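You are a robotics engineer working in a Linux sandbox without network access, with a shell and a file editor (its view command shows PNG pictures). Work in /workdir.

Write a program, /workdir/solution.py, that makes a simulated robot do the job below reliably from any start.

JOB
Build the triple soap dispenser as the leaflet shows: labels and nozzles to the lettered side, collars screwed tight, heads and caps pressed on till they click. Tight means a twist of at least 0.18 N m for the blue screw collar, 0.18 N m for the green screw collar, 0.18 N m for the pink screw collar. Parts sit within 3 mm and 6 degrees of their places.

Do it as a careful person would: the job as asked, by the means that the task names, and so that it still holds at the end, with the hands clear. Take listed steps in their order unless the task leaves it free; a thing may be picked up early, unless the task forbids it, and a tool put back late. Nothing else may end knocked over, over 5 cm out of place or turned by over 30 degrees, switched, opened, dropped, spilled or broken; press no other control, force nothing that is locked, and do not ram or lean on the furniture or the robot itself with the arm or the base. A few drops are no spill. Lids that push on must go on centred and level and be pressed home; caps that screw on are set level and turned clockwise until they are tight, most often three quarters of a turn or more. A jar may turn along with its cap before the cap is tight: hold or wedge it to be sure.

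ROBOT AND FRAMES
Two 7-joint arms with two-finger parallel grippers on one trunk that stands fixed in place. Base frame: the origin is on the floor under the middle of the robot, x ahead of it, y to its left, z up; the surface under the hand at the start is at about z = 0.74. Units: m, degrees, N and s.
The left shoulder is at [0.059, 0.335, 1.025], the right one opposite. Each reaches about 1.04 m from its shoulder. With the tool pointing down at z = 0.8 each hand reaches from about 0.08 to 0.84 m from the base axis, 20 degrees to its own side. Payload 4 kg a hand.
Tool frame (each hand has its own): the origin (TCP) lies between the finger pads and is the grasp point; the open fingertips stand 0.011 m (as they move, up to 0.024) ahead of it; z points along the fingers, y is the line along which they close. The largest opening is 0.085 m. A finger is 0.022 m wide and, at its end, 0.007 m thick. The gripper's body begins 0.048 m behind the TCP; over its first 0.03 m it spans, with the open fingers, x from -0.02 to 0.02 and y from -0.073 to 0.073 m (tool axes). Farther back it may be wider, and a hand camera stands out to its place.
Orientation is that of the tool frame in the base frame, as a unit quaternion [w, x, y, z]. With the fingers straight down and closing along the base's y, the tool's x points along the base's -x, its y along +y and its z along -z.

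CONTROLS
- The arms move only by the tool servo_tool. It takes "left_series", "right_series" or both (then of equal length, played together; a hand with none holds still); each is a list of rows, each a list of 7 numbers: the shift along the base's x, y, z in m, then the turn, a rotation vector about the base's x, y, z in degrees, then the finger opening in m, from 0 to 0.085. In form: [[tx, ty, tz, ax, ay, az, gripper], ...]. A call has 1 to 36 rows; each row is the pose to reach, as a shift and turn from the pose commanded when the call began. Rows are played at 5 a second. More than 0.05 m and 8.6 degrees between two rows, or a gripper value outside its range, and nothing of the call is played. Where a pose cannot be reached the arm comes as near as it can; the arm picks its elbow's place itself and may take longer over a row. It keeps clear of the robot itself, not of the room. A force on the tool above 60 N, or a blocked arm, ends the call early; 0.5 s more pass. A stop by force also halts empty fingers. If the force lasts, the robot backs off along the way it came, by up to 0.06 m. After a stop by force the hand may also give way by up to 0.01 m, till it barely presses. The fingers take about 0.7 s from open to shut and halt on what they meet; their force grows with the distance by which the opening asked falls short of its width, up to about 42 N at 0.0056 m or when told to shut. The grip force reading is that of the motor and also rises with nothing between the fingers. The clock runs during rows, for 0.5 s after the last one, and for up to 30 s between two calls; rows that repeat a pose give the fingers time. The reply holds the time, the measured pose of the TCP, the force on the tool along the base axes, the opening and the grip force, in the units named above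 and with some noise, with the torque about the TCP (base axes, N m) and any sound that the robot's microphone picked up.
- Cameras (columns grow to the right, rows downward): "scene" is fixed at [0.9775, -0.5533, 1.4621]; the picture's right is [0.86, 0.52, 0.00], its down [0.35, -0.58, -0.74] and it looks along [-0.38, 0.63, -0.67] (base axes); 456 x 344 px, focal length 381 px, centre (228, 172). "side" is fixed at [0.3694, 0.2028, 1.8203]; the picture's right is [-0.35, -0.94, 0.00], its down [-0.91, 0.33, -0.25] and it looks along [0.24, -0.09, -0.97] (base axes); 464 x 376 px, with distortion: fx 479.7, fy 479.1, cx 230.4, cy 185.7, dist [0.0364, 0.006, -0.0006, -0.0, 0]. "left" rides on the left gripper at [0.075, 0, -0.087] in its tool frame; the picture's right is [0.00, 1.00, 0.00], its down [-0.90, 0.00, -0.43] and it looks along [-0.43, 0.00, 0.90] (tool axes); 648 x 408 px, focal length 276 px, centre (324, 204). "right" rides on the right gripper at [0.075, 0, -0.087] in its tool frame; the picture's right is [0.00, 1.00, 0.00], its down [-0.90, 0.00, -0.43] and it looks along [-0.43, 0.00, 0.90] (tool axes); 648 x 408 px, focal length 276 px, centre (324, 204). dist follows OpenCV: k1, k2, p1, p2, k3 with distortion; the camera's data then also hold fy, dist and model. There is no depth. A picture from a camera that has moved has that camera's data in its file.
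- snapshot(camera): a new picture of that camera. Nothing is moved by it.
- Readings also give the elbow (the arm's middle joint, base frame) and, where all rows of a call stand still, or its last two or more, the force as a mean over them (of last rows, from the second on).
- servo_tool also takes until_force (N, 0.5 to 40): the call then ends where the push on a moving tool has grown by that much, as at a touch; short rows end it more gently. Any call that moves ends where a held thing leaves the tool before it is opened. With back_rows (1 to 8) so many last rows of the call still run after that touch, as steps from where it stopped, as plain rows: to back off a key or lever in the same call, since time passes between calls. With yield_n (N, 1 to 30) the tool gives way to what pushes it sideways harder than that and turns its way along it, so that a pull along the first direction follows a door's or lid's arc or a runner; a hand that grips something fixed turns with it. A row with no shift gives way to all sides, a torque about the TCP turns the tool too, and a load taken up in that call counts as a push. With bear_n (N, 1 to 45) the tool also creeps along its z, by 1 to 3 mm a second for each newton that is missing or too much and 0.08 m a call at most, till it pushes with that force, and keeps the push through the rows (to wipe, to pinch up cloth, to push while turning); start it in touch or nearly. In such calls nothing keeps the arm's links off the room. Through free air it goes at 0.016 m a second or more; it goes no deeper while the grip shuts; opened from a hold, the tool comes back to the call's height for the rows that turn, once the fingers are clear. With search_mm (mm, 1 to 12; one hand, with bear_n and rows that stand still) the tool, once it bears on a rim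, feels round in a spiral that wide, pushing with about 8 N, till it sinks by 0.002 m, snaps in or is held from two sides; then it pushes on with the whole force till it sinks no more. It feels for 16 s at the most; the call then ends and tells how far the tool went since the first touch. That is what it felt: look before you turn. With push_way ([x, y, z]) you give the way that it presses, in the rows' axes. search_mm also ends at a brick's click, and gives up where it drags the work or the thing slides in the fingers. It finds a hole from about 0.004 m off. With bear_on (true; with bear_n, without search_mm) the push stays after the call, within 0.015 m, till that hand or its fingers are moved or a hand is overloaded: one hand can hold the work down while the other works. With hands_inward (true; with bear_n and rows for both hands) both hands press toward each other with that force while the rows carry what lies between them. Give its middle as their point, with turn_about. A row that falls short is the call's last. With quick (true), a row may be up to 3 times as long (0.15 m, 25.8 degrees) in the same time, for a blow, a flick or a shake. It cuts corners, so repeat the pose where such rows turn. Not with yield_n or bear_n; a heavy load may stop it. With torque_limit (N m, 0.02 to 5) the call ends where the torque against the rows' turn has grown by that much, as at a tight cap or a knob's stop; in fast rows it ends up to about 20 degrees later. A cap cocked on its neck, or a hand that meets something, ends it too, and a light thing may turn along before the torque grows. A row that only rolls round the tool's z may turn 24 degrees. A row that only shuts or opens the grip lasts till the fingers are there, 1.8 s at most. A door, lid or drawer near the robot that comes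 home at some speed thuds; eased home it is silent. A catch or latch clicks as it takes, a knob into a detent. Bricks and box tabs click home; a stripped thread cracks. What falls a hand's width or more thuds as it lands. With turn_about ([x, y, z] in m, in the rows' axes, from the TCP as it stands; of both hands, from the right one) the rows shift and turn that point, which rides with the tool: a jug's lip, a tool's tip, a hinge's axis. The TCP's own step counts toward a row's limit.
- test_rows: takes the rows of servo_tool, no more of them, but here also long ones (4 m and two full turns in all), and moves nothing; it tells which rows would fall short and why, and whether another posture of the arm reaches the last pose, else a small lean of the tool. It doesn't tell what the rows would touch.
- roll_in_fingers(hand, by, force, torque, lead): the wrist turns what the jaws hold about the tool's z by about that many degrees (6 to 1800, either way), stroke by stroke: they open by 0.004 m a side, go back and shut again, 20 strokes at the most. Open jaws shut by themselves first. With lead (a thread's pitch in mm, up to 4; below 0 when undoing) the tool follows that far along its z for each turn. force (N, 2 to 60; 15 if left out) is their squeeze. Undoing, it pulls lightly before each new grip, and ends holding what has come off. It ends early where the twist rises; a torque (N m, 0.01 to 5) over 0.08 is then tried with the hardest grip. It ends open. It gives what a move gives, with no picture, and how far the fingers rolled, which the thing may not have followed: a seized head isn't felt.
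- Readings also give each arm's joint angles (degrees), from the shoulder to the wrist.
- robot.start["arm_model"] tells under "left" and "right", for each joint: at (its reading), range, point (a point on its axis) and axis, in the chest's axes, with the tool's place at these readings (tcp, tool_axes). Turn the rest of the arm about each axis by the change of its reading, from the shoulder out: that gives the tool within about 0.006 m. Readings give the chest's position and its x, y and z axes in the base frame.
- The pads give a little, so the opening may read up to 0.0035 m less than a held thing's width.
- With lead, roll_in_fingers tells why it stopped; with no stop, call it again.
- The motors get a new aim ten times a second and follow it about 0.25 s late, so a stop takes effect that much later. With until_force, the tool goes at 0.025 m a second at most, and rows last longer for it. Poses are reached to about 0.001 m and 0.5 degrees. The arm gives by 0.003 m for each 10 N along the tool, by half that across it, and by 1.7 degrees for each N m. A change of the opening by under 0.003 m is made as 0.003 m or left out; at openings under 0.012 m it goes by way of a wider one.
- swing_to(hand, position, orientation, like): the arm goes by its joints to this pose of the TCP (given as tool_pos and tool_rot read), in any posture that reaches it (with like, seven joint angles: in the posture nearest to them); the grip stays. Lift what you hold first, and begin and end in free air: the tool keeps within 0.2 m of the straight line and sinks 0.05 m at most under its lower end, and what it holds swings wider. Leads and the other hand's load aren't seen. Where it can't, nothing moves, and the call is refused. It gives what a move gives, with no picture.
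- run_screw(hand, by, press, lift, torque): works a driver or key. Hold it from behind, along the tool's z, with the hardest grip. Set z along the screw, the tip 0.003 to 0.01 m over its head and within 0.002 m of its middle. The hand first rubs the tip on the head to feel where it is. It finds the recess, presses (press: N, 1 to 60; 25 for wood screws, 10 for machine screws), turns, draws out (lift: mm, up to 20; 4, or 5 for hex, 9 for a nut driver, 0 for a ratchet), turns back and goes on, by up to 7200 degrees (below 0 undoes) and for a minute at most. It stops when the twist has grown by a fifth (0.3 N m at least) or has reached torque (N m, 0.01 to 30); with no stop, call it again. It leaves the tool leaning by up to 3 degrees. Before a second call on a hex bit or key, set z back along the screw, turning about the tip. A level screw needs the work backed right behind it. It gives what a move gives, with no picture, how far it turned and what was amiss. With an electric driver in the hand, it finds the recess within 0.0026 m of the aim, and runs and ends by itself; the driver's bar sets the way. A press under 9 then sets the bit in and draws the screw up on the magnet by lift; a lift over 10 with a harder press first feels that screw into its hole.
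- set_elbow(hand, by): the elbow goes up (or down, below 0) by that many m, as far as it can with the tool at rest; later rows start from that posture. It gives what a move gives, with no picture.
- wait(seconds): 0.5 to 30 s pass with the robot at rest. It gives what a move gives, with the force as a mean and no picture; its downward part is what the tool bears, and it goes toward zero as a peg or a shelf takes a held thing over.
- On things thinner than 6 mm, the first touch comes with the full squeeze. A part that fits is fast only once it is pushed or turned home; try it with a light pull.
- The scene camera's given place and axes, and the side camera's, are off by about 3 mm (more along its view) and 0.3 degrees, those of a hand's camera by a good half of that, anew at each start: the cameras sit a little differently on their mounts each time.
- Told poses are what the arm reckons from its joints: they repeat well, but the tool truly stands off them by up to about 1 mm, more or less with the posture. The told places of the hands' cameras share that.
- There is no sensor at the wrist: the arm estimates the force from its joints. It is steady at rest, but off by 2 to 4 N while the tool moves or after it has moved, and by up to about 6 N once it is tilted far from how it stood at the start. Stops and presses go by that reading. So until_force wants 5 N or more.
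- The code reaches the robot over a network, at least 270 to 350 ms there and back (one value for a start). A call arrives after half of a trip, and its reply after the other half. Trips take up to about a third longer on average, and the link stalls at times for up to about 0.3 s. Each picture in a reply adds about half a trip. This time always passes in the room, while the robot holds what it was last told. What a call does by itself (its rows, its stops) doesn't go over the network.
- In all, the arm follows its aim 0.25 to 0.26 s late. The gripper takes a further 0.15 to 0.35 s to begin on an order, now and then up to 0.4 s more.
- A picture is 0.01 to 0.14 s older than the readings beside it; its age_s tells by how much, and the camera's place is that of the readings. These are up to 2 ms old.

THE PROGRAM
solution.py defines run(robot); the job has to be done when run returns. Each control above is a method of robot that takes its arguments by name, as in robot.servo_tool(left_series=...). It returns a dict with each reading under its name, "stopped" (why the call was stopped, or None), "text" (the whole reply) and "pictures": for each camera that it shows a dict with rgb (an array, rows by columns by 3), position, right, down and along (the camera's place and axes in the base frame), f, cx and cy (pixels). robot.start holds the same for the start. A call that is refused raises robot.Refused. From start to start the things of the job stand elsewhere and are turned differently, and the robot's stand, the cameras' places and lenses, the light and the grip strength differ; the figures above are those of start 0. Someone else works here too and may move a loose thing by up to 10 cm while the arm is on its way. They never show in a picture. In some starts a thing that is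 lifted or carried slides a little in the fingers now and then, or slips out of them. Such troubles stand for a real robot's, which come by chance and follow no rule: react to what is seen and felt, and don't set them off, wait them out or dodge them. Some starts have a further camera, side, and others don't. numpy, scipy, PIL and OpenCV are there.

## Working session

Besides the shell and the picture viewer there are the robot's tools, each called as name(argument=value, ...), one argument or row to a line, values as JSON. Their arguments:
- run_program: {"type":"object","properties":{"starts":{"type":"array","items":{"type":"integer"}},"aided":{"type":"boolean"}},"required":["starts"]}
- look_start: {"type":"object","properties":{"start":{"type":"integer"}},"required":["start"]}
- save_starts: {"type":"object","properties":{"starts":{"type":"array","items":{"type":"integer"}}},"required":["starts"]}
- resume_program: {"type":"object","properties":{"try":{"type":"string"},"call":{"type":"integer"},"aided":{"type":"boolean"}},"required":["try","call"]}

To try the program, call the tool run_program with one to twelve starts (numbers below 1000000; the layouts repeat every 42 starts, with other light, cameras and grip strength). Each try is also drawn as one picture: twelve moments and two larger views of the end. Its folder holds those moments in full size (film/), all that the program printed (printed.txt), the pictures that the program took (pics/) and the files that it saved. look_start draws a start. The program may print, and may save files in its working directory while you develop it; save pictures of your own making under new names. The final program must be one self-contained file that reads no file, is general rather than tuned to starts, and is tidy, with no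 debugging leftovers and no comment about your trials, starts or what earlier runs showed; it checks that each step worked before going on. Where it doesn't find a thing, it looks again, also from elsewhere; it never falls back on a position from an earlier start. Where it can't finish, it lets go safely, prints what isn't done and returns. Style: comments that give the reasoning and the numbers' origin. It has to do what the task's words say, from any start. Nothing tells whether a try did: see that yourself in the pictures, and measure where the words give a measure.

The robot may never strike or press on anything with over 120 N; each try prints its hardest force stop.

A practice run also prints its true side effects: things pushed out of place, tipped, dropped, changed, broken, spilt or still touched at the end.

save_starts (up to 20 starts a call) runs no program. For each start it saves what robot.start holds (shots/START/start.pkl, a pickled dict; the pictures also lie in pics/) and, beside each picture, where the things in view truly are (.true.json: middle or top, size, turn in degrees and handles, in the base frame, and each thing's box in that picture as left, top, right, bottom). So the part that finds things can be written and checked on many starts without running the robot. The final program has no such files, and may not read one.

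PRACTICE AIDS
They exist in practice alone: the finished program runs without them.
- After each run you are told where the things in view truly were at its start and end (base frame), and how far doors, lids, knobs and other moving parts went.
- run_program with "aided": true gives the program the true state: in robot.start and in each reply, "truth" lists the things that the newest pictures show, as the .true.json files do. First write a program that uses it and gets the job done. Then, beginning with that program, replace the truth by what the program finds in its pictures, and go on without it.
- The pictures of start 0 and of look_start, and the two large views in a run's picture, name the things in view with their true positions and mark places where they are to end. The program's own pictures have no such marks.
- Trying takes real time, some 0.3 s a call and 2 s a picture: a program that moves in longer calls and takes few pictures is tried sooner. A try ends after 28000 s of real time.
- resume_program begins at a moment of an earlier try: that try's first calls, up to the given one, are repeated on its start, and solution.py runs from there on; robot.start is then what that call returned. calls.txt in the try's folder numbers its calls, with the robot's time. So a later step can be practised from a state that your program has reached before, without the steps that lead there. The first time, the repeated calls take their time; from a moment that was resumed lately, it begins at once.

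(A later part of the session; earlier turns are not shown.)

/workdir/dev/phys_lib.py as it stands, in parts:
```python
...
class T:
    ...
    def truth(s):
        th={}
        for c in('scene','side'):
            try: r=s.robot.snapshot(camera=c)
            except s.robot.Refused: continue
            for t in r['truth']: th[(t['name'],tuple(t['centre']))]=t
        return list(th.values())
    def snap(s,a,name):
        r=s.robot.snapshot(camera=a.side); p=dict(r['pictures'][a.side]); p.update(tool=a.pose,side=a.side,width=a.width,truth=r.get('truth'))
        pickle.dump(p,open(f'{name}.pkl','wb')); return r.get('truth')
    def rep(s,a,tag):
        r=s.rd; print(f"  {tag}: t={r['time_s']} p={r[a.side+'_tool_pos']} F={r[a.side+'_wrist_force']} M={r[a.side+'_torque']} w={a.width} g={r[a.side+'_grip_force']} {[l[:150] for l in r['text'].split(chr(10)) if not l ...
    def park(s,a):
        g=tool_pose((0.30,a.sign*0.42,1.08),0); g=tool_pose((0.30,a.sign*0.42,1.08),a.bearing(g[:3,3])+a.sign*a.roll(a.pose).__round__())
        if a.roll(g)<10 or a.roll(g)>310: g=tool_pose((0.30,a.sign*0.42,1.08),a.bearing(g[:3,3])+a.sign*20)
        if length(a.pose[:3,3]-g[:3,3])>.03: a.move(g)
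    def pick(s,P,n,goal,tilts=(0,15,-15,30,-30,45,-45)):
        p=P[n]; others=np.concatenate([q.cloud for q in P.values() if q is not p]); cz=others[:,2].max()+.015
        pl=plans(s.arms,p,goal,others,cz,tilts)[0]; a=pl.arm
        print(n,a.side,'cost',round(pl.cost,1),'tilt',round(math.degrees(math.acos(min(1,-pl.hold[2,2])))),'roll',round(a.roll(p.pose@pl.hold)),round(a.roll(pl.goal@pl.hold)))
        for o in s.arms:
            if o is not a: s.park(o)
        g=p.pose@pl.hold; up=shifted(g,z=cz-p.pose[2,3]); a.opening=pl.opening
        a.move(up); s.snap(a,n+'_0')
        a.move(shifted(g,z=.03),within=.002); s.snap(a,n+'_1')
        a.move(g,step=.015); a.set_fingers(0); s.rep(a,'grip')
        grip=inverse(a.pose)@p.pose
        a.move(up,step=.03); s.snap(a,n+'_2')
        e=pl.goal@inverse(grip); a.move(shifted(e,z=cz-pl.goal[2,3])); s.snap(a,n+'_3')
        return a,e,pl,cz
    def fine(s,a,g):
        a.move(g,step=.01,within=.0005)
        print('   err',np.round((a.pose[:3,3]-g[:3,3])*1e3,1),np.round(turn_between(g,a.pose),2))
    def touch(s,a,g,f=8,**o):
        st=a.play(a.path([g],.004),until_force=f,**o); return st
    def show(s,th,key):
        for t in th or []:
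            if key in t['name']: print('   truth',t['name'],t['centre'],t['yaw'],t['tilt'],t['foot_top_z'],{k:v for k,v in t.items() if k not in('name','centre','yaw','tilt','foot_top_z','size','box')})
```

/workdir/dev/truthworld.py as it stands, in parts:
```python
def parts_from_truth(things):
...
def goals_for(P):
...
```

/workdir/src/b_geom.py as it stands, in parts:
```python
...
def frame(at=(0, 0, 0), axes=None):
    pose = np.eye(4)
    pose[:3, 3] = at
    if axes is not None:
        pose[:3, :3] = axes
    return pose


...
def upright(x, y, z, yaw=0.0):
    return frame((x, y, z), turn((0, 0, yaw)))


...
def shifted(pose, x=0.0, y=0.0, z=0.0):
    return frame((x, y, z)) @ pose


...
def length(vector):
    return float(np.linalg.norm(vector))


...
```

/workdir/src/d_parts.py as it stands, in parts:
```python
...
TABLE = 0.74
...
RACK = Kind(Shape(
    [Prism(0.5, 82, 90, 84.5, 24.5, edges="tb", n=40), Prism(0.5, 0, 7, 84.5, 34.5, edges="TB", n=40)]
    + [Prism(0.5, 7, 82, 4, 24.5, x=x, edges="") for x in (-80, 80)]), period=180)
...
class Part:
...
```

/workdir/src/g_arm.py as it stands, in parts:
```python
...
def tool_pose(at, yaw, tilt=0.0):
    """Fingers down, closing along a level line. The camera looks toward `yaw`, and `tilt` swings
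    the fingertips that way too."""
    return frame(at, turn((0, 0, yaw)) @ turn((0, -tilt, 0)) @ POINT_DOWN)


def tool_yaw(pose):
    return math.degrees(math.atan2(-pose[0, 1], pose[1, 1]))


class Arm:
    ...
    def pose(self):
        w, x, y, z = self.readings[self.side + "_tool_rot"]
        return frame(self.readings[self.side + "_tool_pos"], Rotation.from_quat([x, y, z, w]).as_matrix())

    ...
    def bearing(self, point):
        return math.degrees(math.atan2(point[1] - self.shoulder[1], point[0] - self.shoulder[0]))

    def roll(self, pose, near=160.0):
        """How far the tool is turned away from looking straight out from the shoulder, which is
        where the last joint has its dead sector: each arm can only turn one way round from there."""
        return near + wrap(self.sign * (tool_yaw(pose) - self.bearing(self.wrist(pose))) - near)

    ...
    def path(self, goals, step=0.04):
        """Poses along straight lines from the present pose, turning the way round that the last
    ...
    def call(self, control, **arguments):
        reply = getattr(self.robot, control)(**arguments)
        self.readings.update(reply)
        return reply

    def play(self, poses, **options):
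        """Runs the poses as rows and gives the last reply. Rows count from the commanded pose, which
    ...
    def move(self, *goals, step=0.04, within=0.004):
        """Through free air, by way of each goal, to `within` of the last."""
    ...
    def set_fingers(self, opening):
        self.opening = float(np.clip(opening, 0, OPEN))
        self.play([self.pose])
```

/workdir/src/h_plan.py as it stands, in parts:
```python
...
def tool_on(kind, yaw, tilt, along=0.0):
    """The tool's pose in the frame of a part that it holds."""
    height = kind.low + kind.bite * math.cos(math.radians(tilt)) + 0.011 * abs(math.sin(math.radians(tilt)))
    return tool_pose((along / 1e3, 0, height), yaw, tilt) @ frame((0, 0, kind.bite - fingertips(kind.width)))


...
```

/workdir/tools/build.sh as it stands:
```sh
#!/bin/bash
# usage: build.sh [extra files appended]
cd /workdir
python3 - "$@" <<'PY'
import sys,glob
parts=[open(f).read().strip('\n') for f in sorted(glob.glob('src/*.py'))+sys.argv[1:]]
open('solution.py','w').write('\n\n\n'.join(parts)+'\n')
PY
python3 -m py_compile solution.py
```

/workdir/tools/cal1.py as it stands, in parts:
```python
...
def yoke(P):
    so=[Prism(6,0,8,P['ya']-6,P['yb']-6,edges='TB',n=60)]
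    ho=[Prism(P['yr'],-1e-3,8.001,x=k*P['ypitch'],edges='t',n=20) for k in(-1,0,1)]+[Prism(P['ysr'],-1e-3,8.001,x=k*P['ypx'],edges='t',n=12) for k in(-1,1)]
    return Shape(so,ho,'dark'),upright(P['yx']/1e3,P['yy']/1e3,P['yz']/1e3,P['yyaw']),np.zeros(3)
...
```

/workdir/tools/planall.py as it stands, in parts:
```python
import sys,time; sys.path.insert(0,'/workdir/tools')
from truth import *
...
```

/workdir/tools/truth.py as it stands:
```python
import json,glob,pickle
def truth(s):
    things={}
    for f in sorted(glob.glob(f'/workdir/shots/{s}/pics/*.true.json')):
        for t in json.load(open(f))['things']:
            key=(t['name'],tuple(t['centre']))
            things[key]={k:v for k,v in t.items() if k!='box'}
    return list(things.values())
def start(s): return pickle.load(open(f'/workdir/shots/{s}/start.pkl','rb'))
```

```bash
cd /workdir && f=$(ls -d runs/* | tail -1) && echo $f && cut -c1-260 $f/printed.txt | sed 's/stopped in row.*asked[^]]*/FSTOP/' | grep -v 'grip:\|open:' | sed -n '19,200p' | head -60; tail -1 $f/calls.txt
```

```text
runs/013_start2
yoke left cost 2.6 tilt 0 roll 264 235
   err [ 0.  -0.6  0.8] [ 0.09 -0.25  0.26]
   err [-0.5  0.1 -0.1] [ 0.29  0.12 -0.08]
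  touch: t=145.4 p=[0.429, -0.0309, 0.854] F=[1.0, 0.5, 0.8] M=[-0.02, 0.16, 0.08] w=0.048 g=42.5 ["FSTOP]
   dz 0.2
   truth yoke plate [0.429, -0.031, 0.838] -170.0 0 [0.834, 0.842] {}
   goal [ 0.429  -0.031   0.8335] -170
cap0 left cost 2.4 tilt 0 roll 207 201
   err [-0.6  0.1  0.1] [-0.35 -0.04  0.33]
   err [ 0.1 -0.2  0.1] [ 0.08  0.18 -0.14]
  touch: t=173.2 p=[0.3163, -0.0511, 0.8713] F=[1.3, 2.3, 1.5] M=[-0.22, -0.05, -0.14] w=0.0208 g=42.9 ["FSTOP]
   dz 1.6
  bear15: t=175.6 p=[0.3166, -0.0514, 0.8711] F=[0.6, 5.4, 15.6] M=[-0.12, -0.03, -0.15] w=0.0208 g=42.5 []
   dz 1.4
  bear25: t=178.1 p=[0.3167, -0.051, 0.87] F=[-0.4, 7.0, 24.8] M=[0.08, 0.12, -0.13] w=0.0208 g=42.5 ['heard: snap']
   dz 0.3
  bear35: t=180.6 p=[0.3176, -0.0515, 0.8659] F=[-1.7, 11.1, 36.2] M=[0.04, 0.15, -0.12] w=0.0203 g=43.2 []
   dz -3.8
  bear45: t=183.1 p=[0.3176, -0.0516, 0.8659] F=[-3.2, 13.4, 45.9] M=[0.17, 0.19, -0.09] w=0.0203 g=43.2 []
   dz -3.8
   truth lock cap [0.317, -0.05, 0.851] 107.0 0 [0.842, 0.861] {}
   truth lock cap [0.578, 0.227, 0.749] 50.0 0 [0.74, 0.759] {}
   goal [ 0.3167 -0.0508  0.8415] 115
cap1 left cost 2.4 tilt 0 roll 62 61
   err [-0.4 -0.3 -0.1] [-0.14  0.16  0.13]
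   err [ 0.1 -0.4  0.3] [ 0.38 -0.08  0.13]
  touch: t=216.6 p=[0.542, -0.0112, 0.8713] F=[2.2, -0.7, -0.2] M=[-0.17, 0.31, 0.01] w=0.0208 g=42.7 ["FSTOP]
   dz 1.7
  bear15: t=219.0 p=[0.5424, -0.0116, 0.871] F=[-0.9, 1.2, 15.4] M=[-0.05, 0.39, 0.02] w=0.0208 g=42.3 []
   dz 1.4
  bear25: t=221.5 p=[0.5422, -0.0114, 0.8702] F=[-3.7, 2.5, 24.8] M=[-0.1, 0.32, 0.02] w=0.0208 g=42.8 ['heard: snap']
   dz 0.6
  bear35: t=224.0 p=[0.5428, -0.0113, 0.866] F=[-4.8, 4.5, 35.7] M=[0.15, 0.52, 0.06] w=0.0208 g=42.8 []
   dz -3.6
  bear45: t=226.4 p=[0.5429, -0.0114, 0.8659] F=[-6.9, 6.3, 44.6] M=[0.23, 0.69, 0.03] w=0.0208 g=43.4 []
   dz -3.7
   truth lock cap [0.317, -0.05, 0.851] 107.0 0 [0.842, 0.861] {}
   truth lock cap [0.542, -0.012, 0.851] 25.0 0 [0.842, 0.861] {}
   goal [ 0.5413 -0.0112  0.8415] 25
insert0 right cost 4.1 tilt 0 roll 120 124
   err [ 0.5 -0.   0.5] [-0.41 -0.09 -0.03]
   err [ 0.   0.2 -0.1] [ 0.06  0.12 -0.03]
  touch: t=267.9 p=[0.3622, -0.0431, 0.8905] F=[0.1, 0.9, 2.0] M=[-0.25, 0.03, -0.2] w=0.0141 g=42.9 ["FSTOP]
   dz 0.4
   truth pump insert [0.362, -0.043, 0.843] -80.0 0 [0.783, 0.903] {}
   truth pump insert [0.565, -0.342, 0.812] -116.0 0 [0.752, 0.872] {}
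   truth pump insert [0.543, -0.387, 0.812] -116.0 0 [0.752, 0.872] {}
   goal [ 0.362  -0.0428  0.7825] -80
insert1 right cost 4.1 tilt 0 roll 115 119
   err [-0.2  0.2  0.3] [ 0.23 -0.28  0.35]
   err [ 0.4 -0.1 -0.3] [ 0.11  0.11 -0.13]
  touch: t=301.0 p=[0.4289, -0.0311, 0.89] F=[0.2, -0.1, 0.5] M=[-0.1, 0.25, -0.11] w=0.0141 g=42.8 ["FSTOP]
   dz 0.4
   truth pump insert [0.362, -0.043, 0.843] -80.0 0 [0.783, 0.903] {}
   truth pump insert [0.429, -0.031, 0.843] -80.0 0 [0.783, 0.903] {}
   truth pump insert [0.543, -0.387, 0.812] -116.0 0 [0.752, 0.872] {}
   goal [ 0.429  -0.031   0.7825] -80
insert2 right cost 4.1 tilt 0 roll 110 116
   err [ 0.1  0.7 -0.3] [-0.05  0.31  0.37]
   err [-0.8 -0.6  0.1] [-0.32 -0.36  0.38]
213 345.5 s servo_tool
```

```bash
cd /workdir && cat > dev/phys2.py <<'EOF'
def run(robot):
    s=T(robot); P=parts_from_truth(s.truth()); print(sorted(P)); P.pop('rack',0); P.pop('trestle',0)
    P['stand'].pose=upright(.4293,-.031,TABLE,10); P['rack']=Part('rack',RACK,upright(.565,-.342,TABLE,-116))
    G=goals_for(P)
    for n,goal in G[9:10]:
        a,e,pl,cz=s.pick(P,n,goal); K=P[n].kind
        s.fine(a,shifted(e,z=.062)); s.snap(a,n+'_4'); s.fine(a,shifted(e,z=.043))
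        s.touch(a,shifted(e,z=-.006)); s.rep(a,'touch'); print('   dz',round((a.pose[2,3]-e[2,3])*1e3,1))
        s.show(s.snap(a,n+'_5'),n)
        for k in range(5):
            r=a.call('roll_in_fingers',hand=a.side,by=180,force=30,torque=.25,lead=3); s.rep(a,'roll'); print('   dz',round((a.pose[2,3]-e[2,3])*1e3,1),'yaw',round(tool_yaw(a.pose)))
            s.show(s.snap(a,n+'_6'),n)
        print(r['text'])
EOF
sed -i 's/l\[:150\]/l[:300]/' dev/phys_lib.py; tools/build.sh dev/truthworld.py dev/phys_lib.py dev/phys2.py
```

```text
(no output)
```

resume_program(
  try="013_start2",
  call=213,
  aided=true,
)

```text
start 2: the program ran to its end; ended at 461 s after 31 calls; force stops 0; side effects: none; picture: runs/014_start2/film.png
truly, at the start (base frame, m): dispenser stand middle [0.429, -0.031, 0.796], turned 10.0 degrees; blue dispenser bottle middle [0.57, 0.081, 0.796], turned 52.0 degrees; pump insert middle [0.587, -0.297, 0.812], turned -116.0 degrees; green dispenser bottle middle [0.356, 0.209, 0.796], turned -113.0 degrees; pump insert middle [0.565, -0.342, 0.812], turned -116.0 degrees; pink dispenser bottle middle [0.474, 0.111, 0.796], turned 59.0 degrees; pump insert middle [0.543, -0.387, 0.812], turned -116.0 degrees; yoke plate middle [0.449, 0.332, 0.758], turned -96.0 degrees; blue screw collar middle [0.678, -0.317, 0.749], turned 9.0 degrees; blue pump head middle [0.345, -0.25, 0.75], turned -115.0 degrees; green screw collar middle [0.484, -0.18, 0.749], turned -96.0 degrees; green pump head middle [0.406, -0.281, 0.75], turned 6.0 degrees; pink screw collar middle [0.334, -0.353, 0.749], turned -43.0 degrees; pink pump head middle [0.657, -0.199, 0.75], turned -116.0 degrees; lock cap middle [0.403, 0.097, 0.749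], turned 142.0 degrees; lock cap middle [0.578, 0.227, 0.749], turned 50.0 degrees
truly, at the end (base frame, m): dispenser stand middle [0.43, -0.031, 0.796], turned 10.0 degrees; blue dispenser bottle middle [0.362, -0.043, 0.804], turned 10.0 degrees; pump insert middle [0.362, -0.043, 0.843], turned -81.0 degrees; green dispenser bottle middle [0.43, -0.031, 0.804], turned 10.0 degrees; pump insert middle [0.429, -0.031, 0.843], turned -80.0 degrees; pink dispenser bottle middle [0.496, -0.019, 0.804], turned 9.0 degrees; pump insert middle [0.496, -0.019, 0.843], turned -80.0 degrees; yoke plate middle [0.429, -0.03, 0.838], turned -170.0 degrees; blue screw collar middle [0.362, -0.043, 0.857], turned 57.0 degrees; blue pump head middle [0.345, -0.25, 0.75], turned -115.0 degrees; green screw collar middle [0.484, -0.18, 0.749], turned -96.0 degrees; green pump head middle [0.406, -0.281, 0.75], turned 6.0 degrees; pink screw collar middle [0.334, -0.353, 0.749], turned -43.0 degrees; pink pump head middle [0.657, -0.199, 0.75], turned -116.0 degrees; lock cap middle [0.317, -0.05, 0.851], turned 107.0 degrees; lock cap middle [0.542, -0.012, 0.851], turned 25.0 degrees
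['blue bottle', 'blue collar', 'blue head', 'cap0', 'cap1', 'green bottle', 'green collar', 'green head', 'insert0', 'insert1', 'insert2', 'pink bottle', 'pink collar', 'pink head', 'rack', 'stand', 'trestle', 'yoke']
blue collar right cost 1.7 tilt 0 roll 203 184
  grip: t=357.7 p=[0.6783, -0.3173, 0.7678] F=[0.4, 0.3, 1.5] M=[-0.23, 0.11, -0.2] w=0.0339 g=43.1 []
   err [1.2 0.1 0.1] [-0.19  0.15 -0.14]
   err [-0.2 -0.3  0.3] [-0.23  0.26 -0.14]
  touch: t=375.7 p=[0.363, -0.0423, 0.8816] F=[-0.9, 1.8, 2.0] M=[-0.43, -0.03, -0.17] w=0.0339 g=42.4 ["stopped in row 12 (right hand): the force on the tool changed by as much as was asked; the commanded pose now lies on the row's line, as far along as the tool got"]
   dz 6.8
  roll: t=385.9 p=[0.3615, -0.0414, 0.8808] F=[-0.5, 0.0, 0.6] M=[-0.16, 0.11, -0.09] w=0.0512 g=0.1 ['fingers rolled: 180.0', 'strokes: 2']
   dz 6.0 yaw 40
  roll: t=405.8 p=[0.3621, -0.0419, 0.8793] F=[-0.2, -0.4, 0.2] M=[-0.07, 0.12, -0.28] w=0.0512 g=0.1 ['fingers rolled: 180.0', 'strokes: 2']
   dz 4.5 yaw 40
  roll: t=426.0 p=[0.3617, -0.0422, 0.8784] F=[-0.7, -0.1, -0.9] M=[-0.03, 0.1, -0.16] w=0.0512 g=0.0 ['fingers rolled: 180.0', 'strokes: 2']
   dz 3.6 yaw 40
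  roll: t=446.7 p=[0.3615, -0.0421, 0.8773] F=[-0.9, -1.0, 0.8] M=[-0.13, -0.08, -0.13] w=0.0512 g=0.0 ['fingers rolled: 180.0', 'strokes: 2']
   dz 2.5 yaw 40
  roll: t=460.6 p=[0.3611, -0.0419, 0.8773] F=[-0.9, 1.3, 0.4] M=[-0.46, -0.02, -0.17] w=0.0512 g=0.0 ['fingers rolled: 2.0', 'strokes: 2', 'stopped: the twist at the wrist rose to the torque asked for']
   dz 2.5 yaw 26
time_s: 460.6
left_tool_pos: [0.2999, 0.4199, 1.08]
left_tool_rot: [0.003, -0.647, 0.763, 0.002]
left_wrist_force: [-0.8, -0.4, 0.6]
left_mean force: [-0.8, -0.42, 0.49]
left_torque: [0.04, -0.14, -0.09]
left_grip_width: 0.0312
left_grip_force: 0.0
left_joint angles: [-20.2, -7.5, 0.2, 107.1, 0.4, 80.2, 119.7]
left_elbow: [0.007, 0.316, 1.4421]
right_tool_pos: [0.3611, -0.0419, 0.8773]
right_tool_rot: [0.007, -0.222, 0.975, -0.004]
right_wrist_force: [-0.9, 1.3, 0.4]
right_mean force: [-0.89, 1.36, 0.32]
right_torque: [-0.46, -0.02, -0.17]
right_grip_width: 0.0512
right_grip_force: 0.0
right_joint angles: [-91.4, -67.1, -81.1, 105.7, -65.7, 90.9, -135.0]
right_elbow: [0.0591, 0.0601, 1.182]
chest position: [-0.0001, 0.0, 1.0247]
chest axes: [[1.0, 0.0, 0.0], [0.0, 1.0, 0.0], [0.0, 0.0, 1.0]]
fingers rolled: 2.0
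strokes: 2
stopped: the twist at the wrist rose to the torque asked for
```

```bash
cd /workdir && tail -14 runs/014_start2/calls.txt | tr '\n' ';'; cat > dev/phys2.py <<'EOF'
def run(robot):
    s=T(robot); a=s.arms[1]
    for t in s.truth():
        if 'blue screw' in t['name']: print(t)
    def pr(tag):
        r=s.rd; print(tag,'yaw',round(tool_yaw(a.pose),1),'j7',r['right_joint angles'][6],'Mz',r['right_torque'][2],'Fz',r['right_wrist_force'][2],'w',a.width,[l[:60] for l in r['text'].split('\n') if not l.startswith(('left','right','chest','time'))])
    def rot(d,n=1,**o): a.call('servo_tool',right_series=[[0,0,0,0,0,d*(k+1)/n,a.opening] for k in range(n)]+[[0,0,0,0,0,d,a.opening]],**o)
    a.opening=.048
    rot(60,4); pr('back')
    for k in range(3): rot(-4); pr('free cw')
    a.set_fingers(0); pr('shut')
    for k in range(22):
        rot(-3); pr('cw')
        if k%7==6:
            for t in s.truth():
                if 'blue screw' in t['name'] or 'stand' in t['name'] or 'blue disp' in t['name']: print('   ',t['name'],t['centre'],t['yaw'])
    a.set_fingers(.048); pr('open')
EOF
tools/build.sh dev/truthworld.py dev/phys_lib.py dev/phys2.py
```

```text
231 371.4 s servo_tool;232 372.6 s servo_tool;233 375.7 s servo_tool;234 376.1 s snapshot;235 385.9 s roll_in_fingers;236 386.3 s snapshot;237 405.8 s roll_in_fingers;238 406.2 s snapshot;239 426.0 s roll_in_fingers;240 426.4 s snapshot;241 446.7 s roll_in_fingers;242 447.1 s snapshot;243 460.6 s roll_in_fingers;244 460.9 s snapshot;
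```

resume_program(
  try="014_start2",
  call=243,
  aided=true,
)

```text
start 2: the program ran to its end; ended at 502 s after 36 calls; force stops 0; side effects: none; picture: runs/015_start2/film.png
truly, at the start (base frame, m): dispenser stand middle [0.429, -0.031, 0.796], turned 10.0 degrees; blue dispenser bottle middle [0.57, 0.081, 0.796], turned 52.0 degrees; pump insert middle [0.587, -0.297, 0.812], turned -116.0 degrees; green dispenser bottle middle [0.356, 0.209, 0.796], turned -113.0 degrees; pump insert middle [0.565, -0.342, 0.812], turned -116.0 degrees; pink dispenser bottle middle [0.474, 0.111, 0.796], turned 59.0 degrees; pump insert middle [0.543, -0.387, 0.812], turned -116.0 degrees; yoke plate middle [0.449, 0.332, 0.758], turned -96.0 degrees; blue screw collar middle [0.678, -0.317, 0.749], turned 9.0 degrees; blue pump head middle [0.345, -0.25, 0.75], turned -115.0 degrees; green screw collar middle [0.484, -0.18, 0.749], turned -96.0 degrees; green pump head middle [0.406, -0.281, 0.75], turned 6.0 degrees; pink screw collar middle [0.334, -0.353, 0.749], turned -43.0 degrees; pink pump head middle [0.657, -0.199, 0.75], turned -116.0 degrees; lock cap middle [0.403, 0.097, 0.749], turned 142.0 degrees; lock cap middle [0.578, 0.227, 0.749], turned 50.0 degrees
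truly, at the end (base frame, m): dispenser stand middle [0.429, -0.031, 0.796], turned 10.0 degrees; blue dispenser bottle middle [0.362, -0.042, 0.804], turned 7.0 degrees; pump insert middle [0.362, -0.043, 0.843], turned -85.0 degrees; green dispenser bottle middle [0.429, -0.031, 0.804], turned 10.0 degrees; pump insert middle [0.429, -0.031, 0.843], turned -80.0 degrees; pink dispenser bottle middle [0.496, -0.019, 0.804], turned 9.0 degrees; pump insert middle [0.496, -0.019, 0.843], turned -81.0 degrees; yoke plate middle [0.429, -0.03, 0.838], turned -170.0 degrees; blue screw collar middle [0.362, -0.042, 0.857], turned 49.0 degrees; blue pump head middle [0.345, -0.25, 0.75], turned -115.0 degrees; green screw collar middle [0.484, -0.18, 0.749], turned -96.0 degrees; green pump head middle [0.406, -0.281, 0.75], turned 6.0 degrees; pink screw collar middle [0.334, -0.353, 0.749], turned -43.0 degrees; pink pump head middle [0.657, -0.199, 0.75], turned -116.0 degrees; lock cap middle [0.317, -0.05, 0.851], turned 107.0 degrees; lock cap middle [0.542, -0.012, 0.851], turned 25.0 degrees
{'name': 'blue screw collar', 'centre': [0.362, -0.043, 0.857], 'size': [0.034, 0.034, 0.018], 'yaw': 57.0, 'tilt': 0, 'foot_top_z': [0.848, 0.866]}
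back yaw 86.1 j7 -95.7 Mz -0.15 Fz 0.2 w 0.0483 []
free cw yaw 82.0 j7 -99.0 Mz -0.14 Fz 0.7 w 0.0483 []
free cw yaw 78.1 j7 -102.2 Mz -0.24 Fz -0.3 w 0.0483 []
free cw yaw 74.0 j7 -105.6 Mz -0.09 Fz 1.6 w 0.0483 []
shut yaw 74.0 j7 -105.5 Mz -0.1 Fz 1.7 w 0.0352 []
cw yaw 71.6 j7 -107.5 Mz 0.14 Fz 1.1 w 0.0352 []
cw yaw 68.6 j7 -110.0 Mz 0.3 Fz 0.9 w 0.0352 []
cw yaw 65.8 j7 -113.0 Mz 0.35 Fz -0.3 w 0.0352 []
cw yaw 62.6 j7 -115.8 Mz 0.22 Fz 0.6 w 0.0347 []
cw yaw 59.3 j7 -118.5 Mz 0.16 Fz 0.6 w 0.0347 []
cw yaw 56.3 j7 -121.1 Mz 0.04 Fz 0.2 w 0.0344 []
cw yaw 54.0 j7 -123.1 Mz 0.27 Fz -0.1 w 0.0339 []
    dispenser stand [0.429, -0.031, 0.796] 10.0
    blue dispenser bottle [0.362, -0.042, 0.805] 7.0
    blue screw collar [0.361, -0.042, 0.857] 54.0
    blue screw collar [0.362, -0.042, 0.857] 53.0
cw yaw 51.3 j7 -125.3 Mz 0.55 Fz 0.3 w 0.0339 []
cw yaw 48.4 j7 -127.8 Mz 0.63 Fz 0.1 w 0.0344 []
cw yaw 45.2 j7 -131.2 Mz 0.5 Fz 0.6 w 0.0347 []
cw yaw 42.2 j7 -133.8 Mz 0.43 Fz 0.7 w 0.0347 []
cw yaw 39.2 j7 -136.4 Mz 0.43 Fz 0.5 w 0.0352 []
cw yaw 36.0 j7 -139.0 Mz 0.37 Fz 1.1 w 0.0352 []
cw yaw 33.0 j7 -141.5 Mz 0.28 Fz 1.4 w 0.0352 []
    dispenser stand [0.429, -0.031, 0.796] 10.0
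    blue dispenser bottle [0.362, -0.042, 0.805] 7.0
    blue screw collar [0.362, -0.042, 0.857] 50.0
cw yaw 29.3 j7 -144.7 Mz 0.17 Fz 1.0 w 0.0347 []
cw yaw 26.7 j7 -147.0 Mz 0.13 Fz -0.9 w 0.0347 []
cw yaw 23.2 j7 -149.8 Mz 0.1 Fz -0.1 w 0.0344 []
cw yaw 20.7 j7 -152.0 Mz 0.33 Fz 1.2 w 0.0339 []
cw yaw 18.2 j7 -154.2 Mz 0.62 Fz 1.0 w 0.0339 []
cw yaw 15.3 j7 -157.2 Mz 0.63 Fz 0.2 w 0.0344 []
cw yaw 12.2 j7 -159.9 Mz 0.52 Fz -0.5 w 0.0347 []
    dispenser stand [0.429, -0.031, 0.796] 10.0
    blue dispenser bottle [0.362, -0.042, 0.805] 7.0
    blue screw collar [0.362, -0.042, 0.857] 49.0
cw yaw 8.9 j7 -162.6 Mz 0.51 Fz -0.4 w 0.0347 []
open yaw 8.0 j7 -163.5 Mz -0.17 Fz -1.1 w 0.048 []
```

```bash
cd /workdir && f=$(ls -d runs/* | tail -1) && echo $f && head -8 $f/printed.txt | cut -c1-400
```

```text
runs/015_start2
{'name': 'blue screw collar', 'centre': [0.362, -0.043, 0.857], 'size': [0.034, 0.034, 0.018], 'yaw': 57.0, 'tilt': 0, 'foot_top_z': [0.848, 0.866]}
back yaw 86.1 j7 -95.7 Mz -0.15 Fz 0.2 w 0.0483 []
free cw yaw 82.0 j7 -99.0 Mz -0.14 Fz 0.7 w 0.0483 []
free cw yaw 78.1 j7 -102.2 Mz -0.24 Fz -0.3 w 0.0483 []
free cw yaw 74.0 j7 -105.6 Mz -0.09 Fz 1.6 w 0.0483 []
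shut yaw 74.0 j7 -105.5 Mz -0.1 Fz 1.7 w 0.0352 []
cw yaw 71.6 j7 -107.5 Mz 0.14 Fz 1.1 w 0.0352 []
cw yaw 68.6 j7 -110.0 Mz 0.3 Fz 0.9 w 0.0352 []
```

```bash
cd /workdir
python3 - <<'EOF'
import sys; sys.path.insert(0,'/workdir/tools')
from truth import *
import numpy as np
for k in('left','right'):
    J=np.array([start(s)[k+'_joint angles'] for s in range(42)]); print(k,J.min(0),J.max(0))
s=open('/workdir/dev/phys_lib.py').read()
a=s.index('    def park('); b=s.index('    def pick(')
s=s[:a]+'''    def park(s,a):
        at=(.44,.50,1.05) if a.sign>0 else (.40,-.60,1.05)
        g=tool_pose(at,a.bearing(at)+a.sign*np.clip(a.roll(a.pose),60,260))
        if length(a.pose[:3,3]-g[:3,3])>.03: a.move(g)
'''+s[b:]
open('/workdir/dev/phys_lib.py','w').write(s)
EOF
cat > dev/phys2.py <<'EOF'
def run(robot):
    s=T(robot); a=s.arms[1]
    a.move(shifted(a.pose,z=.1)); s.park(a); print(s.rd['right_joint angles'],s.rd['right_elbow'])
    r=a.call('set_elbow',hand='right',by=.3); print(s.rd['time_s'],s.rd['right_joint angles'],s.rd['right_elbow'])
    r=a.call('swing_to',hand='right',position=s.rd['right_tool_pos'],orientation=s.rd['right_tool_rot'],like=[a.bearing(a.pose[:3,3]),20,0,85,0,75,170-a.roll(a.pose)]); print(s.rd['time_s'],s.rd['right_joint angles'],s.rd['right_elbow'])
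    P=parts_from_truth(s.truth()); P.pop('rack',0); P.pop('trestle',0)
    P['stand'].pose=upright(.4293,-.031,TABLE,10); P['rack']=Part('rack',RACK,upright(.565,-.342,TABLE,-116))
    G=goals_for(P)
    def tr(n):
        return [(t['centre'],t['yaw'],t['tilt']) for t in s.truth() if n.split()[0]+' screw' in t['name']][:1]
    def brief(a): r=s.rd; return f"t={r['time_s']} Mz={r[a.side+'_torque'][2]} F={r[a.side+'_wrist_force']} w={a.width} {[l[:70] for l in r['text'].split(chr(10)) if not l.startswith(('left','right','chest','time'))]}"
    for (n,goal),tilt in zip(G[10:12],(0,-15)):
        goal=shifted(goal,z=.0068)
        a,e,pl,cz=s.pick(P,n,goal,tilts=(tilt,)); K=P[n].kind
        s.fine(a,shifted(e,z=.055)); s.snap(a,n+'_4'); s.fine(a,shifted(e,z=.036))
        s.touch(a,shifted(e,z=-.004)); print('   dz',round((a.pose[2,3]-e[2,3])*1e3,1))
        a.set_fingers(.046); print(tr(n))
        r0,span=(50,240) if tilt==0 else (120,120)
        b=a.bearing(goal[:3,3]); y0=b-r0 if a.sign<0 else b+r0+span
        at=lambda y,dz=0: shifted(upright(*goal[:3,3])@tool_on(K,y,tilt),z=dz)
        tot=0
        for k in range(9):
            a.move(at(y0,max(-.002,-tot/360*.0027)),within=.001); a.set_fingers(0); p0=a.pose
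            st=22 if tilt==0 else 8; N=int(span/st); c=goal[:3,3]
            ps=[frame(c)@upright(0,0,-(j*st)/360*.003-.0005,-j*st)@frame(-c)@p0 for j in range(1,N+1)]
            rows=[[*map(float,p[:3,3]-p0[:3,3]),0,0,-(j+1)*st,0] for j,p in enumerate(ps)]
            r=a.call('servo_tool',**{a.side+'_series':rows},torque_limit=.3); d=(tool_yaw(p0)-tool_yaw(a.pose))%360; tot+=d
            print(' stroke',round(d),brief(a)); a.set_fingers(.046); print('    open Mz',s.rd[a.side+'_torque'][2],tr(n),s.rd[a.side+'_joint angles'])
            if r['stopped'] and d<30: break
        a.move(shifted(a.pose,z=.07)); P[n].pose=shifted(goal,z=-.005)
EOF
tools/build.sh dev/truthworld.py dev/phys_lib.py dev/phys2.py; tail -1 runs/015_start2/calls.txt
```

```text
left [ -41.5  -49.4  -72.3   47.4  -22.8   70.7 -150.8] [138.4  37.4  83.6  95.   48.9 101.1 159.8]
right [ -52.1   16.8  -90.4   69.6  -29.6   73.1 -150. ] [ 35.5  39.2  65.4  91.8  38.7  91.6 150.1]
279 501.4 s servo_tool
```

resume_program(
  try="015_start2",
  call=279,
  aided=true,
)

```text
start 2: the program ran to its end; ended at 747 s after 128 calls; force stops 0; side effects: none; picture: runs/016_start2/film.png
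truly, at the start (base frame, m): dispenser stand middle [0.429, -0.031, 0.796], turned 10.0 degrees; blue dispenser bottle middle [0.57, 0.081, 0.796], turned 52.0 degrees; pump insert middle [0.587, -0.297, 0.812], turned -116.0 degrees; green dispenser bottle middle [0.356, 0.209, 0.796], turned -113.0 degrees; pump insert middle [0.565, -0.342, 0.812], turned -116.0 degrees; pink dispenser bottle middle [0.474, 0.111, 0.796], turned 59.0 degrees; pump insert middle [0.543, -0.387, 0.812], turned -116.0 degrees; yoke plate middle [0.449, 0.332, 0.758], turned -96.0 degrees; blue screw collar middle [0.678, -0.317, 0.749], turned 9.0 degrees; blue pump head middle [0.345, -0.25, 0.75], turned -115.0 degrees; green screw collar middle [0.484, -0.18, 0.749], turned -96.0 degrees; green pump head middle [0.406, -0.281, 0.75], turned 6.0 degrees; pink screw collar middle [0.334, -0.353, 0.749], turned -43.0 degrees; pink pump head middle [0.657, -0.199, 0.75], turned -116.0 degrees; lock cap middle [0.403, 0.097, 0.749], turned 142.0 degrees; lock cap middle [0.578, 0.227, 0.749], turned 50.0 degrees
truly, at the end (base frame, m): dispenser stand middle [0.429, -0.031, 0.796], turned 10.0 degrees; blue dispenser bottle middle [0.362, -0.042, 0.804], turned 7.0 degrees; pump insert middle [0.362, -0.043, 0.843], turned -85.0 degrees; green dispenser bottle middle [0.429, -0.031, 0.804], turned 12.0 degrees; pump insert middle [0.429, -0.031, 0.843], turned -74.0 degrees; pink dispenser bottle middle [0.496, -0.02, 0.804], turned 12.0 degrees; pump insert middle [0.497, -0.02, 0.843], turned -79.0 degrees; yoke plate middle [0.429, -0.03, 0.838], turned -170.0 degrees; blue screw collar middle [0.362, -0.042, 0.857], turned 49.0 degrees; blue pump head middle [0.345,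 -0.25, 0.75], turned -115.0 degrees; green screw collar middle [0.429, -0.031, 0.857], turned -79.0 degrees; green pump head middle [0.406, -0.281, 0.75], turned 6.0 degrees; pink screw collar middle [0.496, -0.02, 0.857], turned -16.0 degrees; pink pump head middle [0.657, -0.199, 0.75], turned -116.0 degrees; lock cap middle [0.317, -0.05, 0.851], turned 107.0 degrees; lock cap middle [0.542, -0.012, 0.851], turned 25.0 degrees
-0.2 -0.2 -0.4] [0.01 0.07 0.06]
   err [-0.2  0.3 -0.2] [0.   0.18 0.06]
   dz 0.3
[([0.429, -0.031, 0.863], -80.0, 0)]
 stroke 220 t=556.8 Mz=-0.09 F=[0.1, 1.0, 1.2] w=0.0347 []
    open Mz -0.09 [([0.429, -0.031, 0.861], 60.0, 0)] [79.1, 49.6, 71.7, 96.9, -49.6, 71.3, -46.7]
 stroke 220 t=573.9 Mz=-0.22 F=[-0.6, -2.1, 3.1] w=0.0352 []
    open Mz -0.18 [([0.429, -0.031, 0.859], -159.0, 0)] [80.8, 56.2, 81.0, 96.7, -56.9, 79.0, -41.2]
 stroke 220 t=591.8 Mz=-0.19 F=[0.0, -0.3, 1.1] w=0.0339 []
    open Mz -0.2 [([0.429, -0.031, 0.857], -19.0, 0)] [81.6, 58.5, 84.0, 96.9, -59.0, 81.2, -39.7]
 stroke 71 t=606.1 Mz=-0.41 F=[0.3, -0.9, 1.4] w=0.0339 ['stopped in row 5 (right hand): the torque grew by the amount asked; th']
    open Mz -0.12 [([0.429, -0.031, 0.857], -82.0, 0)] [72.1, 41.4, 54.8, 96.3, -37.6, 62.6, 92.6]
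 stroke 8 t=614.5 Mz=-0.3 F=[-1.6, 0.3, 0.5] w=0.0339 ['stopped in row 2 (right hand): the torque grew by the amount asked; th']
    open Mz -0.16 [([0.429, -0.031, 0.857], -80.0, 0)] [64.5, 36.5, 40.6, 96.2, -27.3, 57.4, 146.2]
pink collar left cost 2.4 tilt 15 roll 175 185
  grip: t=637.3 p=[0.3326, -0.3485, 0.7699] F=[-0.3, 0.7, -0.6] M=[-0.34, -0.11, 0.04] w=0.0339 g=43.0 []
   err [0.1 0.2 0.2] [0.15 0.03 0.08]
   err [-0.1  0.4 -0. ] [0.18 0.13 0.07]
   dz 0.1
[([0.497, -0.02, 0.863], -5.0, 0)]
 stroke 120 t=663.8 Mz=-0.16 F=[1.0, -0.7, 0.1] w=0.0344 []
    open Mz -0.15 [([0.496, -0.02, 0.862], -125.0, 0)] [13.4, 42.0, -30.0, 84.7, 8.2, 50.6, 58.8]
 stroke 120 t=677.3 Mz=0.0 F=[1.1, -0.8, 1.5] w=0.0344 []
    open Mz 0.06 [([0.496, -0.02, 0.861], 115.0, 0)] [13.2, 42.2, -29.9, 84.8, 7.9, 50.5, 59.4]
 stroke 120 t=692.5 Mz=-0.15 F=[0.7, -0.9, 2.1] w=0.0344 []
    open Mz -0.16 [([0.496, -0.02, 0.86], -5.0, 0)] [13.5, 42.2, -29.4, 84.6, 7.6, 50.6, 59.5]
 stroke 120 t=704.5 Mz=-0.12 F=[1.5, 1.3, 3.2] w=0.0344 []
    open Mz 0.0 [([0.496, -0.02, 0.859], -124.0, 0)] [12.9, 42.5, -30.6, 84.7, 8.4, 50.4, 58.8]
 stroke 120 t=718.8 Mz=-0.05 F=[0.5, -0.8, -0.7] w=0.0344 []
    open Mz -0.07 [([0.496, -0.02, 0.858], 115.0, 0)] [13.1, 42.1, -30.1, 85.2, 8.2, 49.7, 59.2]
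 stroke 120 t=731.9 Mz=-0.13 F=[3.4, -1.8, 1.4] w=0.0344 []
    open Mz -0.06 [([0.496, -0.02, 0.857], -5.0, 0)] [13.6, 42.2, -29.3, 84.7, 7.6, 50.4, 59.7]
 stroke 10 t=742.3 Mz=-0.13 F=[-0.4, 1.9, 0.7] w=0.0344 ['stopped in row 3 (left hand): the torque grew by the amount asked; the']
    open Mz 0.03 [([0.496, -0.02, 0.857], -16.0, 0)] [58.7, 37.5, 20.6, 89.0, -0.1, 46.3, -54.5]
```

```bash
cd /workdir && f=$(ls -d runs/* | tail -1) && echo $f && head -22 $f/printed.txt | cut -c1-250
```

```text
runs/016_start2
[-175.4, -37.2, -97.0, 83.2, -36.9, 91.2, 157.9] [0.3181, -0.2972, 1.3561]
512.8 [-175.4, -37.2, -97.1, 83.2, -36.8, 91.2, 157.8] [0.317, -0.297, 1.356]
519.9 [-40.9, 17.7, -3.2, 84.6, 1.0, 77.7, 119.6] [0.1529, -0.418, 1.4261]
green collar right cost 1.6 tilt 0 roll 26 29
  grip: t=532.9 p=[0.4842, -0.18, 0.7682] F=[0.0, 0.1, 0.4] M=[-0.28, 0.12, -0.12] w=0.0339 g=43.3 []
   err [-0.2 -0.2 -0.4] [0.01 0.07 0.06]
   err [-0.2  0.3 -0.2] [0.   0.18 0.06]
   dz 0.3
[([0.429, -0.031, 0.863], -80.0, 0)]
 stroke 220 t=556.8 Mz=-0.09 F=[0.1, 1.0, 1.2] w=0.0347 []
    open Mz -0.09 [([0.429, -0.031, 0.861], 60.0, 0)] [79.1, 49.6, 71.7, 96.9, -49.6, 71.3, -46.7]
 stroke 220 t=573.9 Mz=-0.22 F=[-0.6, -2.1, 3.1] w=0.0352 []
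    open Mz -0.18 [([0.429, -0.031, 0.859], -159.0, 0)] [80.8, 56.2, 81.0, 96.7, -56.9, 79.0, -41.2]
 stroke 220 t=591.8 Mz=-0.19 F=[0.0, -0.3, 1.1] w=0.0339 []
    open Mz -0.2 [([0.429, -0.031, 0.857], -19.0, 0)] [81.6, 58.5, 84.0, 96.9, -59.0, 81.2, -39.7]
 stroke 71 t=606.1 Mz=-0.41 F=[0.3, -0.9, 1.4] w=0.0339 ['stopped in row 5 (right hand): the torque grew by the amount asked; th']
    open Mz -0.12 [([0.429, -0.031, 0.857], -82.0, 0)] [72.1, 41.4, 54.8, 96.3, -37.6, 62.6, 92.6]
 stroke 8 t=614.5 Mz=-0.3 F=[-1.6, 0.3, 0.5] w=0.0339 ['stopped in row 2 (right hand): the torque grew by the amount asked; th']
    open Mz -0.16 [([0.429, -0.031, 0.857], -80.0, 0)] [64.5, 36.5, 40.6, 96.2, -27.3, 57.4, 146.2]
pink collar left cost 2.4 tilt 15 roll 175 185
  grip: t=637.3 p=[0.3326, -0.3485, 0.7699] F=[-0.3, 0.7, -0.6] M=[-0.34, -0.11, 0.04] w=0.0339 g=43.0 []
   err [0.1 0.2 0.2] [0.15 0.03 0.08]
```

```bash
cd /workdir
cat > dev/phys2.py <<'EOF'
def run(robot):
    s=T(robot)
    P=parts_from_truth(s.truth()); P.pop('rack',0); P.pop('trestle',0)
    P['stand'].pose=upright(.4293,-.031,TABLE,10); P['rack']=Part('rack',RACK,upright(.565,-.342,TABLE,-116))
    G=goals_for(P)
    def tr(n):
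        T=s.truth(); return [(t['name'][:8],t['centre'],t['yaw'],t['tilt'],t['foot_top_z']) for t in T if n.split()[0]+' pump' in t['name']][:1]+sorted({t['foot_top_z'][1] for t in T if 'insert' in t['name']})
    def brief(a): r=s.rd; return f"dz={(a.pose[2,3]-e[2,3])*1e3:.1f} F={r[a.side+'_wrist_force']} w={a.width} {[l[:30] for l in r['text'].split(chr(10)) if not l.startswith(('left','right','chest','time'))]}"
    for k,((n,goal),tilt) in enumerate(zip(G[12:],(0,30,0))):
        a,e,pl,cz=s.pick(P,n,goal,tilts=(tilt,-tilt)); K=P[n].kind
        s.fine(a,shifted(e,z=.025)); s.snap(a,n+'_4'); s.fine(a,shifted(e,z=.0135))
        s.touch(a,shifted(e,z=-.01)); print(' touch',brief(a))
        if k==2:
            a.set_fingers(.036); print(tr(n)); a.move(shifted(a.pose,z=.025)); a.set_fingers(0); s.touch(a,shifted(a.pose,z=-.02)); print(' top',brief(a))
        for f in (12,18,24,30,38,45):
            a.play([a.pose]*6,bear_n=f,push_way=[0,0,-1]); print(' bear',f,brief(a))
            if 'heard' in s.rd['text']: break
        if k<2: a.set_fingers(.036)
        a.move(shifted(e,z=.06),step=.02); print(tr(n)); s.snap(a,n+'_5'); P[n].pose=goal
EOF
tools/build.sh dev/truthworld.py dev/phys_lib.py dev/phys2.py; tail -1 runs/016_start2/calls.txt
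```

```text
407 746.4 s servo_tool
```

resume_program(
  try="016_start2",
  call=407,
  aided=true,
)

```text
start 2: the program ran to its end; ended at 887 s after 91 calls; force stops 0; side effects: none; picture: runs/017_start2/film.png
truly, at the start (base frame, m): dispenser stand middle [0.429, -0.031, 0.796], turned 10.0 degrees; blue dispenser bottle middle [0.57, 0.081, 0.796], turned 52.0 degrees; pump insert middle [0.587, -0.297, 0.812], turned -116.0 degrees; green dispenser bottle middle [0.356, 0.209, 0.796], turned -113.0 degrees; pump insert middle [0.565, -0.342, 0.812], turned -116.0 degrees; pink dispenser bottle middle [0.474, 0.111, 0.796], turned 59.0 degrees; pump insert middle [0.543, -0.387, 0.812], turned -116.0 degrees; yoke plate middle [0.449, 0.332, 0.758], turned -96.0 degrees; blue screw collar middle [0.678, -0.317, 0.749], turned 9.0 degrees; blue pump head middle [0.345, -0.25, 0.75], turned -115.0 degrees; green screw collar middle [0.484, -0.18, 0.749], turned -96.0 degrees; green pump head middle [0.406, -0.281, 0.75], turned 6.0 degrees; pink screw collar middle [0.334, -0.353, 0.749], turned -43.0 degrees; pink pump head middle [0.657, -0.199, 0.75], turned -116.0 degrees; lock cap middle [0.403, 0.097, 0.749], turned 142.0 degrees; lock cap middle [0.578, 0.227, 0.749], turned 50.0 degrees
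truly, at the end (base frame, m): dispenser stand middle [0.43, -0.031, 0.796], turned 10.0 degrees; blue dispenser bottle middle [0.363, -0.043, 0.804], turned 9.0 degrees; pump insert middle [0.363, -0.043, 0.843], turned -83.0 degrees; green dispenser bottle middle [0.43, -0.031, 0.804], turned 10.0 degrees; pump insert middle [0.43, -0.031, 0.843], turned -77.0 degrees; pink dispenser bottle middle [0.497, -0.02, 0.804], turned 11.0 degrees; pump insert middle [0.497, -0.02, 0.843], turned -79.0 degrees; yoke plate middle [0.43, -0.032, 0.838], turned -170.0 degrees; blue screw collar middle [0.363, -0.043, 0.857], turned 51.0 degrees; blue pump head middle [0.365, -0.054, 0.902], turned 9.0 degrees; green screw collar middle [0.43, -0.031, 0.857], turned -82.0 degrees; green pump head middle [0.432, -0.042, 0.902], turned 10.0 degrees; pink screw collar middle [0.497, -0.02, 0.857], turned -16.0 degrees; pink pump head middle [0.499, -0.032, 0.902], turned 11.0 degrees; lock cap middle [0.317, -0.05, 0.851], turned 107.0 degrees; lock cap middle [0.542, -0.012, 0.851], turned 25.0 degrees
blue head left cost 1.5 tilt 0 roll 23 136
  grip: t=761.8 p=[0.3559, -0.2551, 0.7681] F=[0.4, -1.5, -2.0] M=[0.04, 0.13, 0.14] w=0.0237 g=42.4 []
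   err [-0.1  0.4  0.1] [-0.33  0.2   0.26]
   err [-0.2 -0.6  0.8] [-0.11 -0.38  0.26]
 touch dz=1.2 F=[-0.8, 1.4, 1.4] w=0.0237 ['stopped in row 7 (left hand): ']
 bear 12 dz=1.0 F=[-0.5, 3.3, 11.0] w=0.0237 []
 bear 18 dz=1.1 F=[-1.6, 4.7, 18.2] w=0.0237 []
 bear 24 dz=1.0 F=[-3.0, 5.9, 24.2] w=0.0237 []
 bear 30 dz=-0.7 F=[-3.7, 3.9, 29.5] w=0.0237 ['heard: snap']
[('blue pum', [0.365, -0.054, 0.902], 9.0, 0, [0.892, 0.912]), 0.903]
green head left cost 2.9 tilt 30 roll 188 172
  grip: t=804.4 p=[0.4002, -0.2628, 0.7713] F=[-1.0, 0.5, 0.7] M=[-0.15, -0.43, -0.03] w=0.024 g=42.6 []
   err [ 0.1  0.1 -0.1] [-0.09  0.01 -0.2 ]
   err [ 0.5 -0.3  0. ] [ 0.05  0.1  -0.03]
 touch dz=1.2 F=[0.9, 0.1, 1.9] w=0.024 ['stopped in row 6 (left hand): ']
 bear 12 dz=0.9 F=[-2.5, 1.2, 11.5] w=0.024 []
 bear 18 dz=1.0 F=[-1.9, 4.6, 17.7] w=0.024 []
 bear 24 dz=0.8 F=[-3.1, 4.8, 24.2] w=0.024 []
 bear 30 dz=0.7 F=[-3.1, 4.5, 31.0] w=0.024 []
 bear 38 dz=-1.2 F=[-5.0, 7.9, 37.0] w=0.024 ['heard: snap']
[('green pu', [0.432, -0.042, 0.902], 10.0, 0, [0.892, 0.912]), 0.903]
pink head right cost 0.9 tilt 0 roll 188 86
  grip: t=852.6 p=[0.6674, -0.2049, 0.767] F=[1.2, -0.4, 1.4] M=[-0.15, 0.3, -0.2] w=0.0237 g=42.8 []
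   err [ 0.6  0.4 -0.9] [ 0.01 -0.26  0.3 ]
   err [0.2 0.1 0. ] [0.1  0.21 0.05]
 touch dz=1.8 F=[-0.4, -0.5, 1.9] w=0.0237 ['stopped in row 5 (right hand):']
[('pink pum', [0.499, -0.032, 0.903], 11.0, 0, [0.893, 0.913]), 0.903]
 top dz=18.1 F=[-0.8, -0.9, 1.8] w=0.0 ['stopped in row 6 (right hand):']
 bear 12 dz=17.8 F=[-0.5, 0.2, 11.0] w=0.0 []
 bear 18 dz=16.5 F=[-1.8, -1.0, 17.9] w=0.0 ['heard: snap']
[('pink pum', [0.499, -0.032, 0.902], 11.0, 0, [0.892, 0.912]), 0.903]
```

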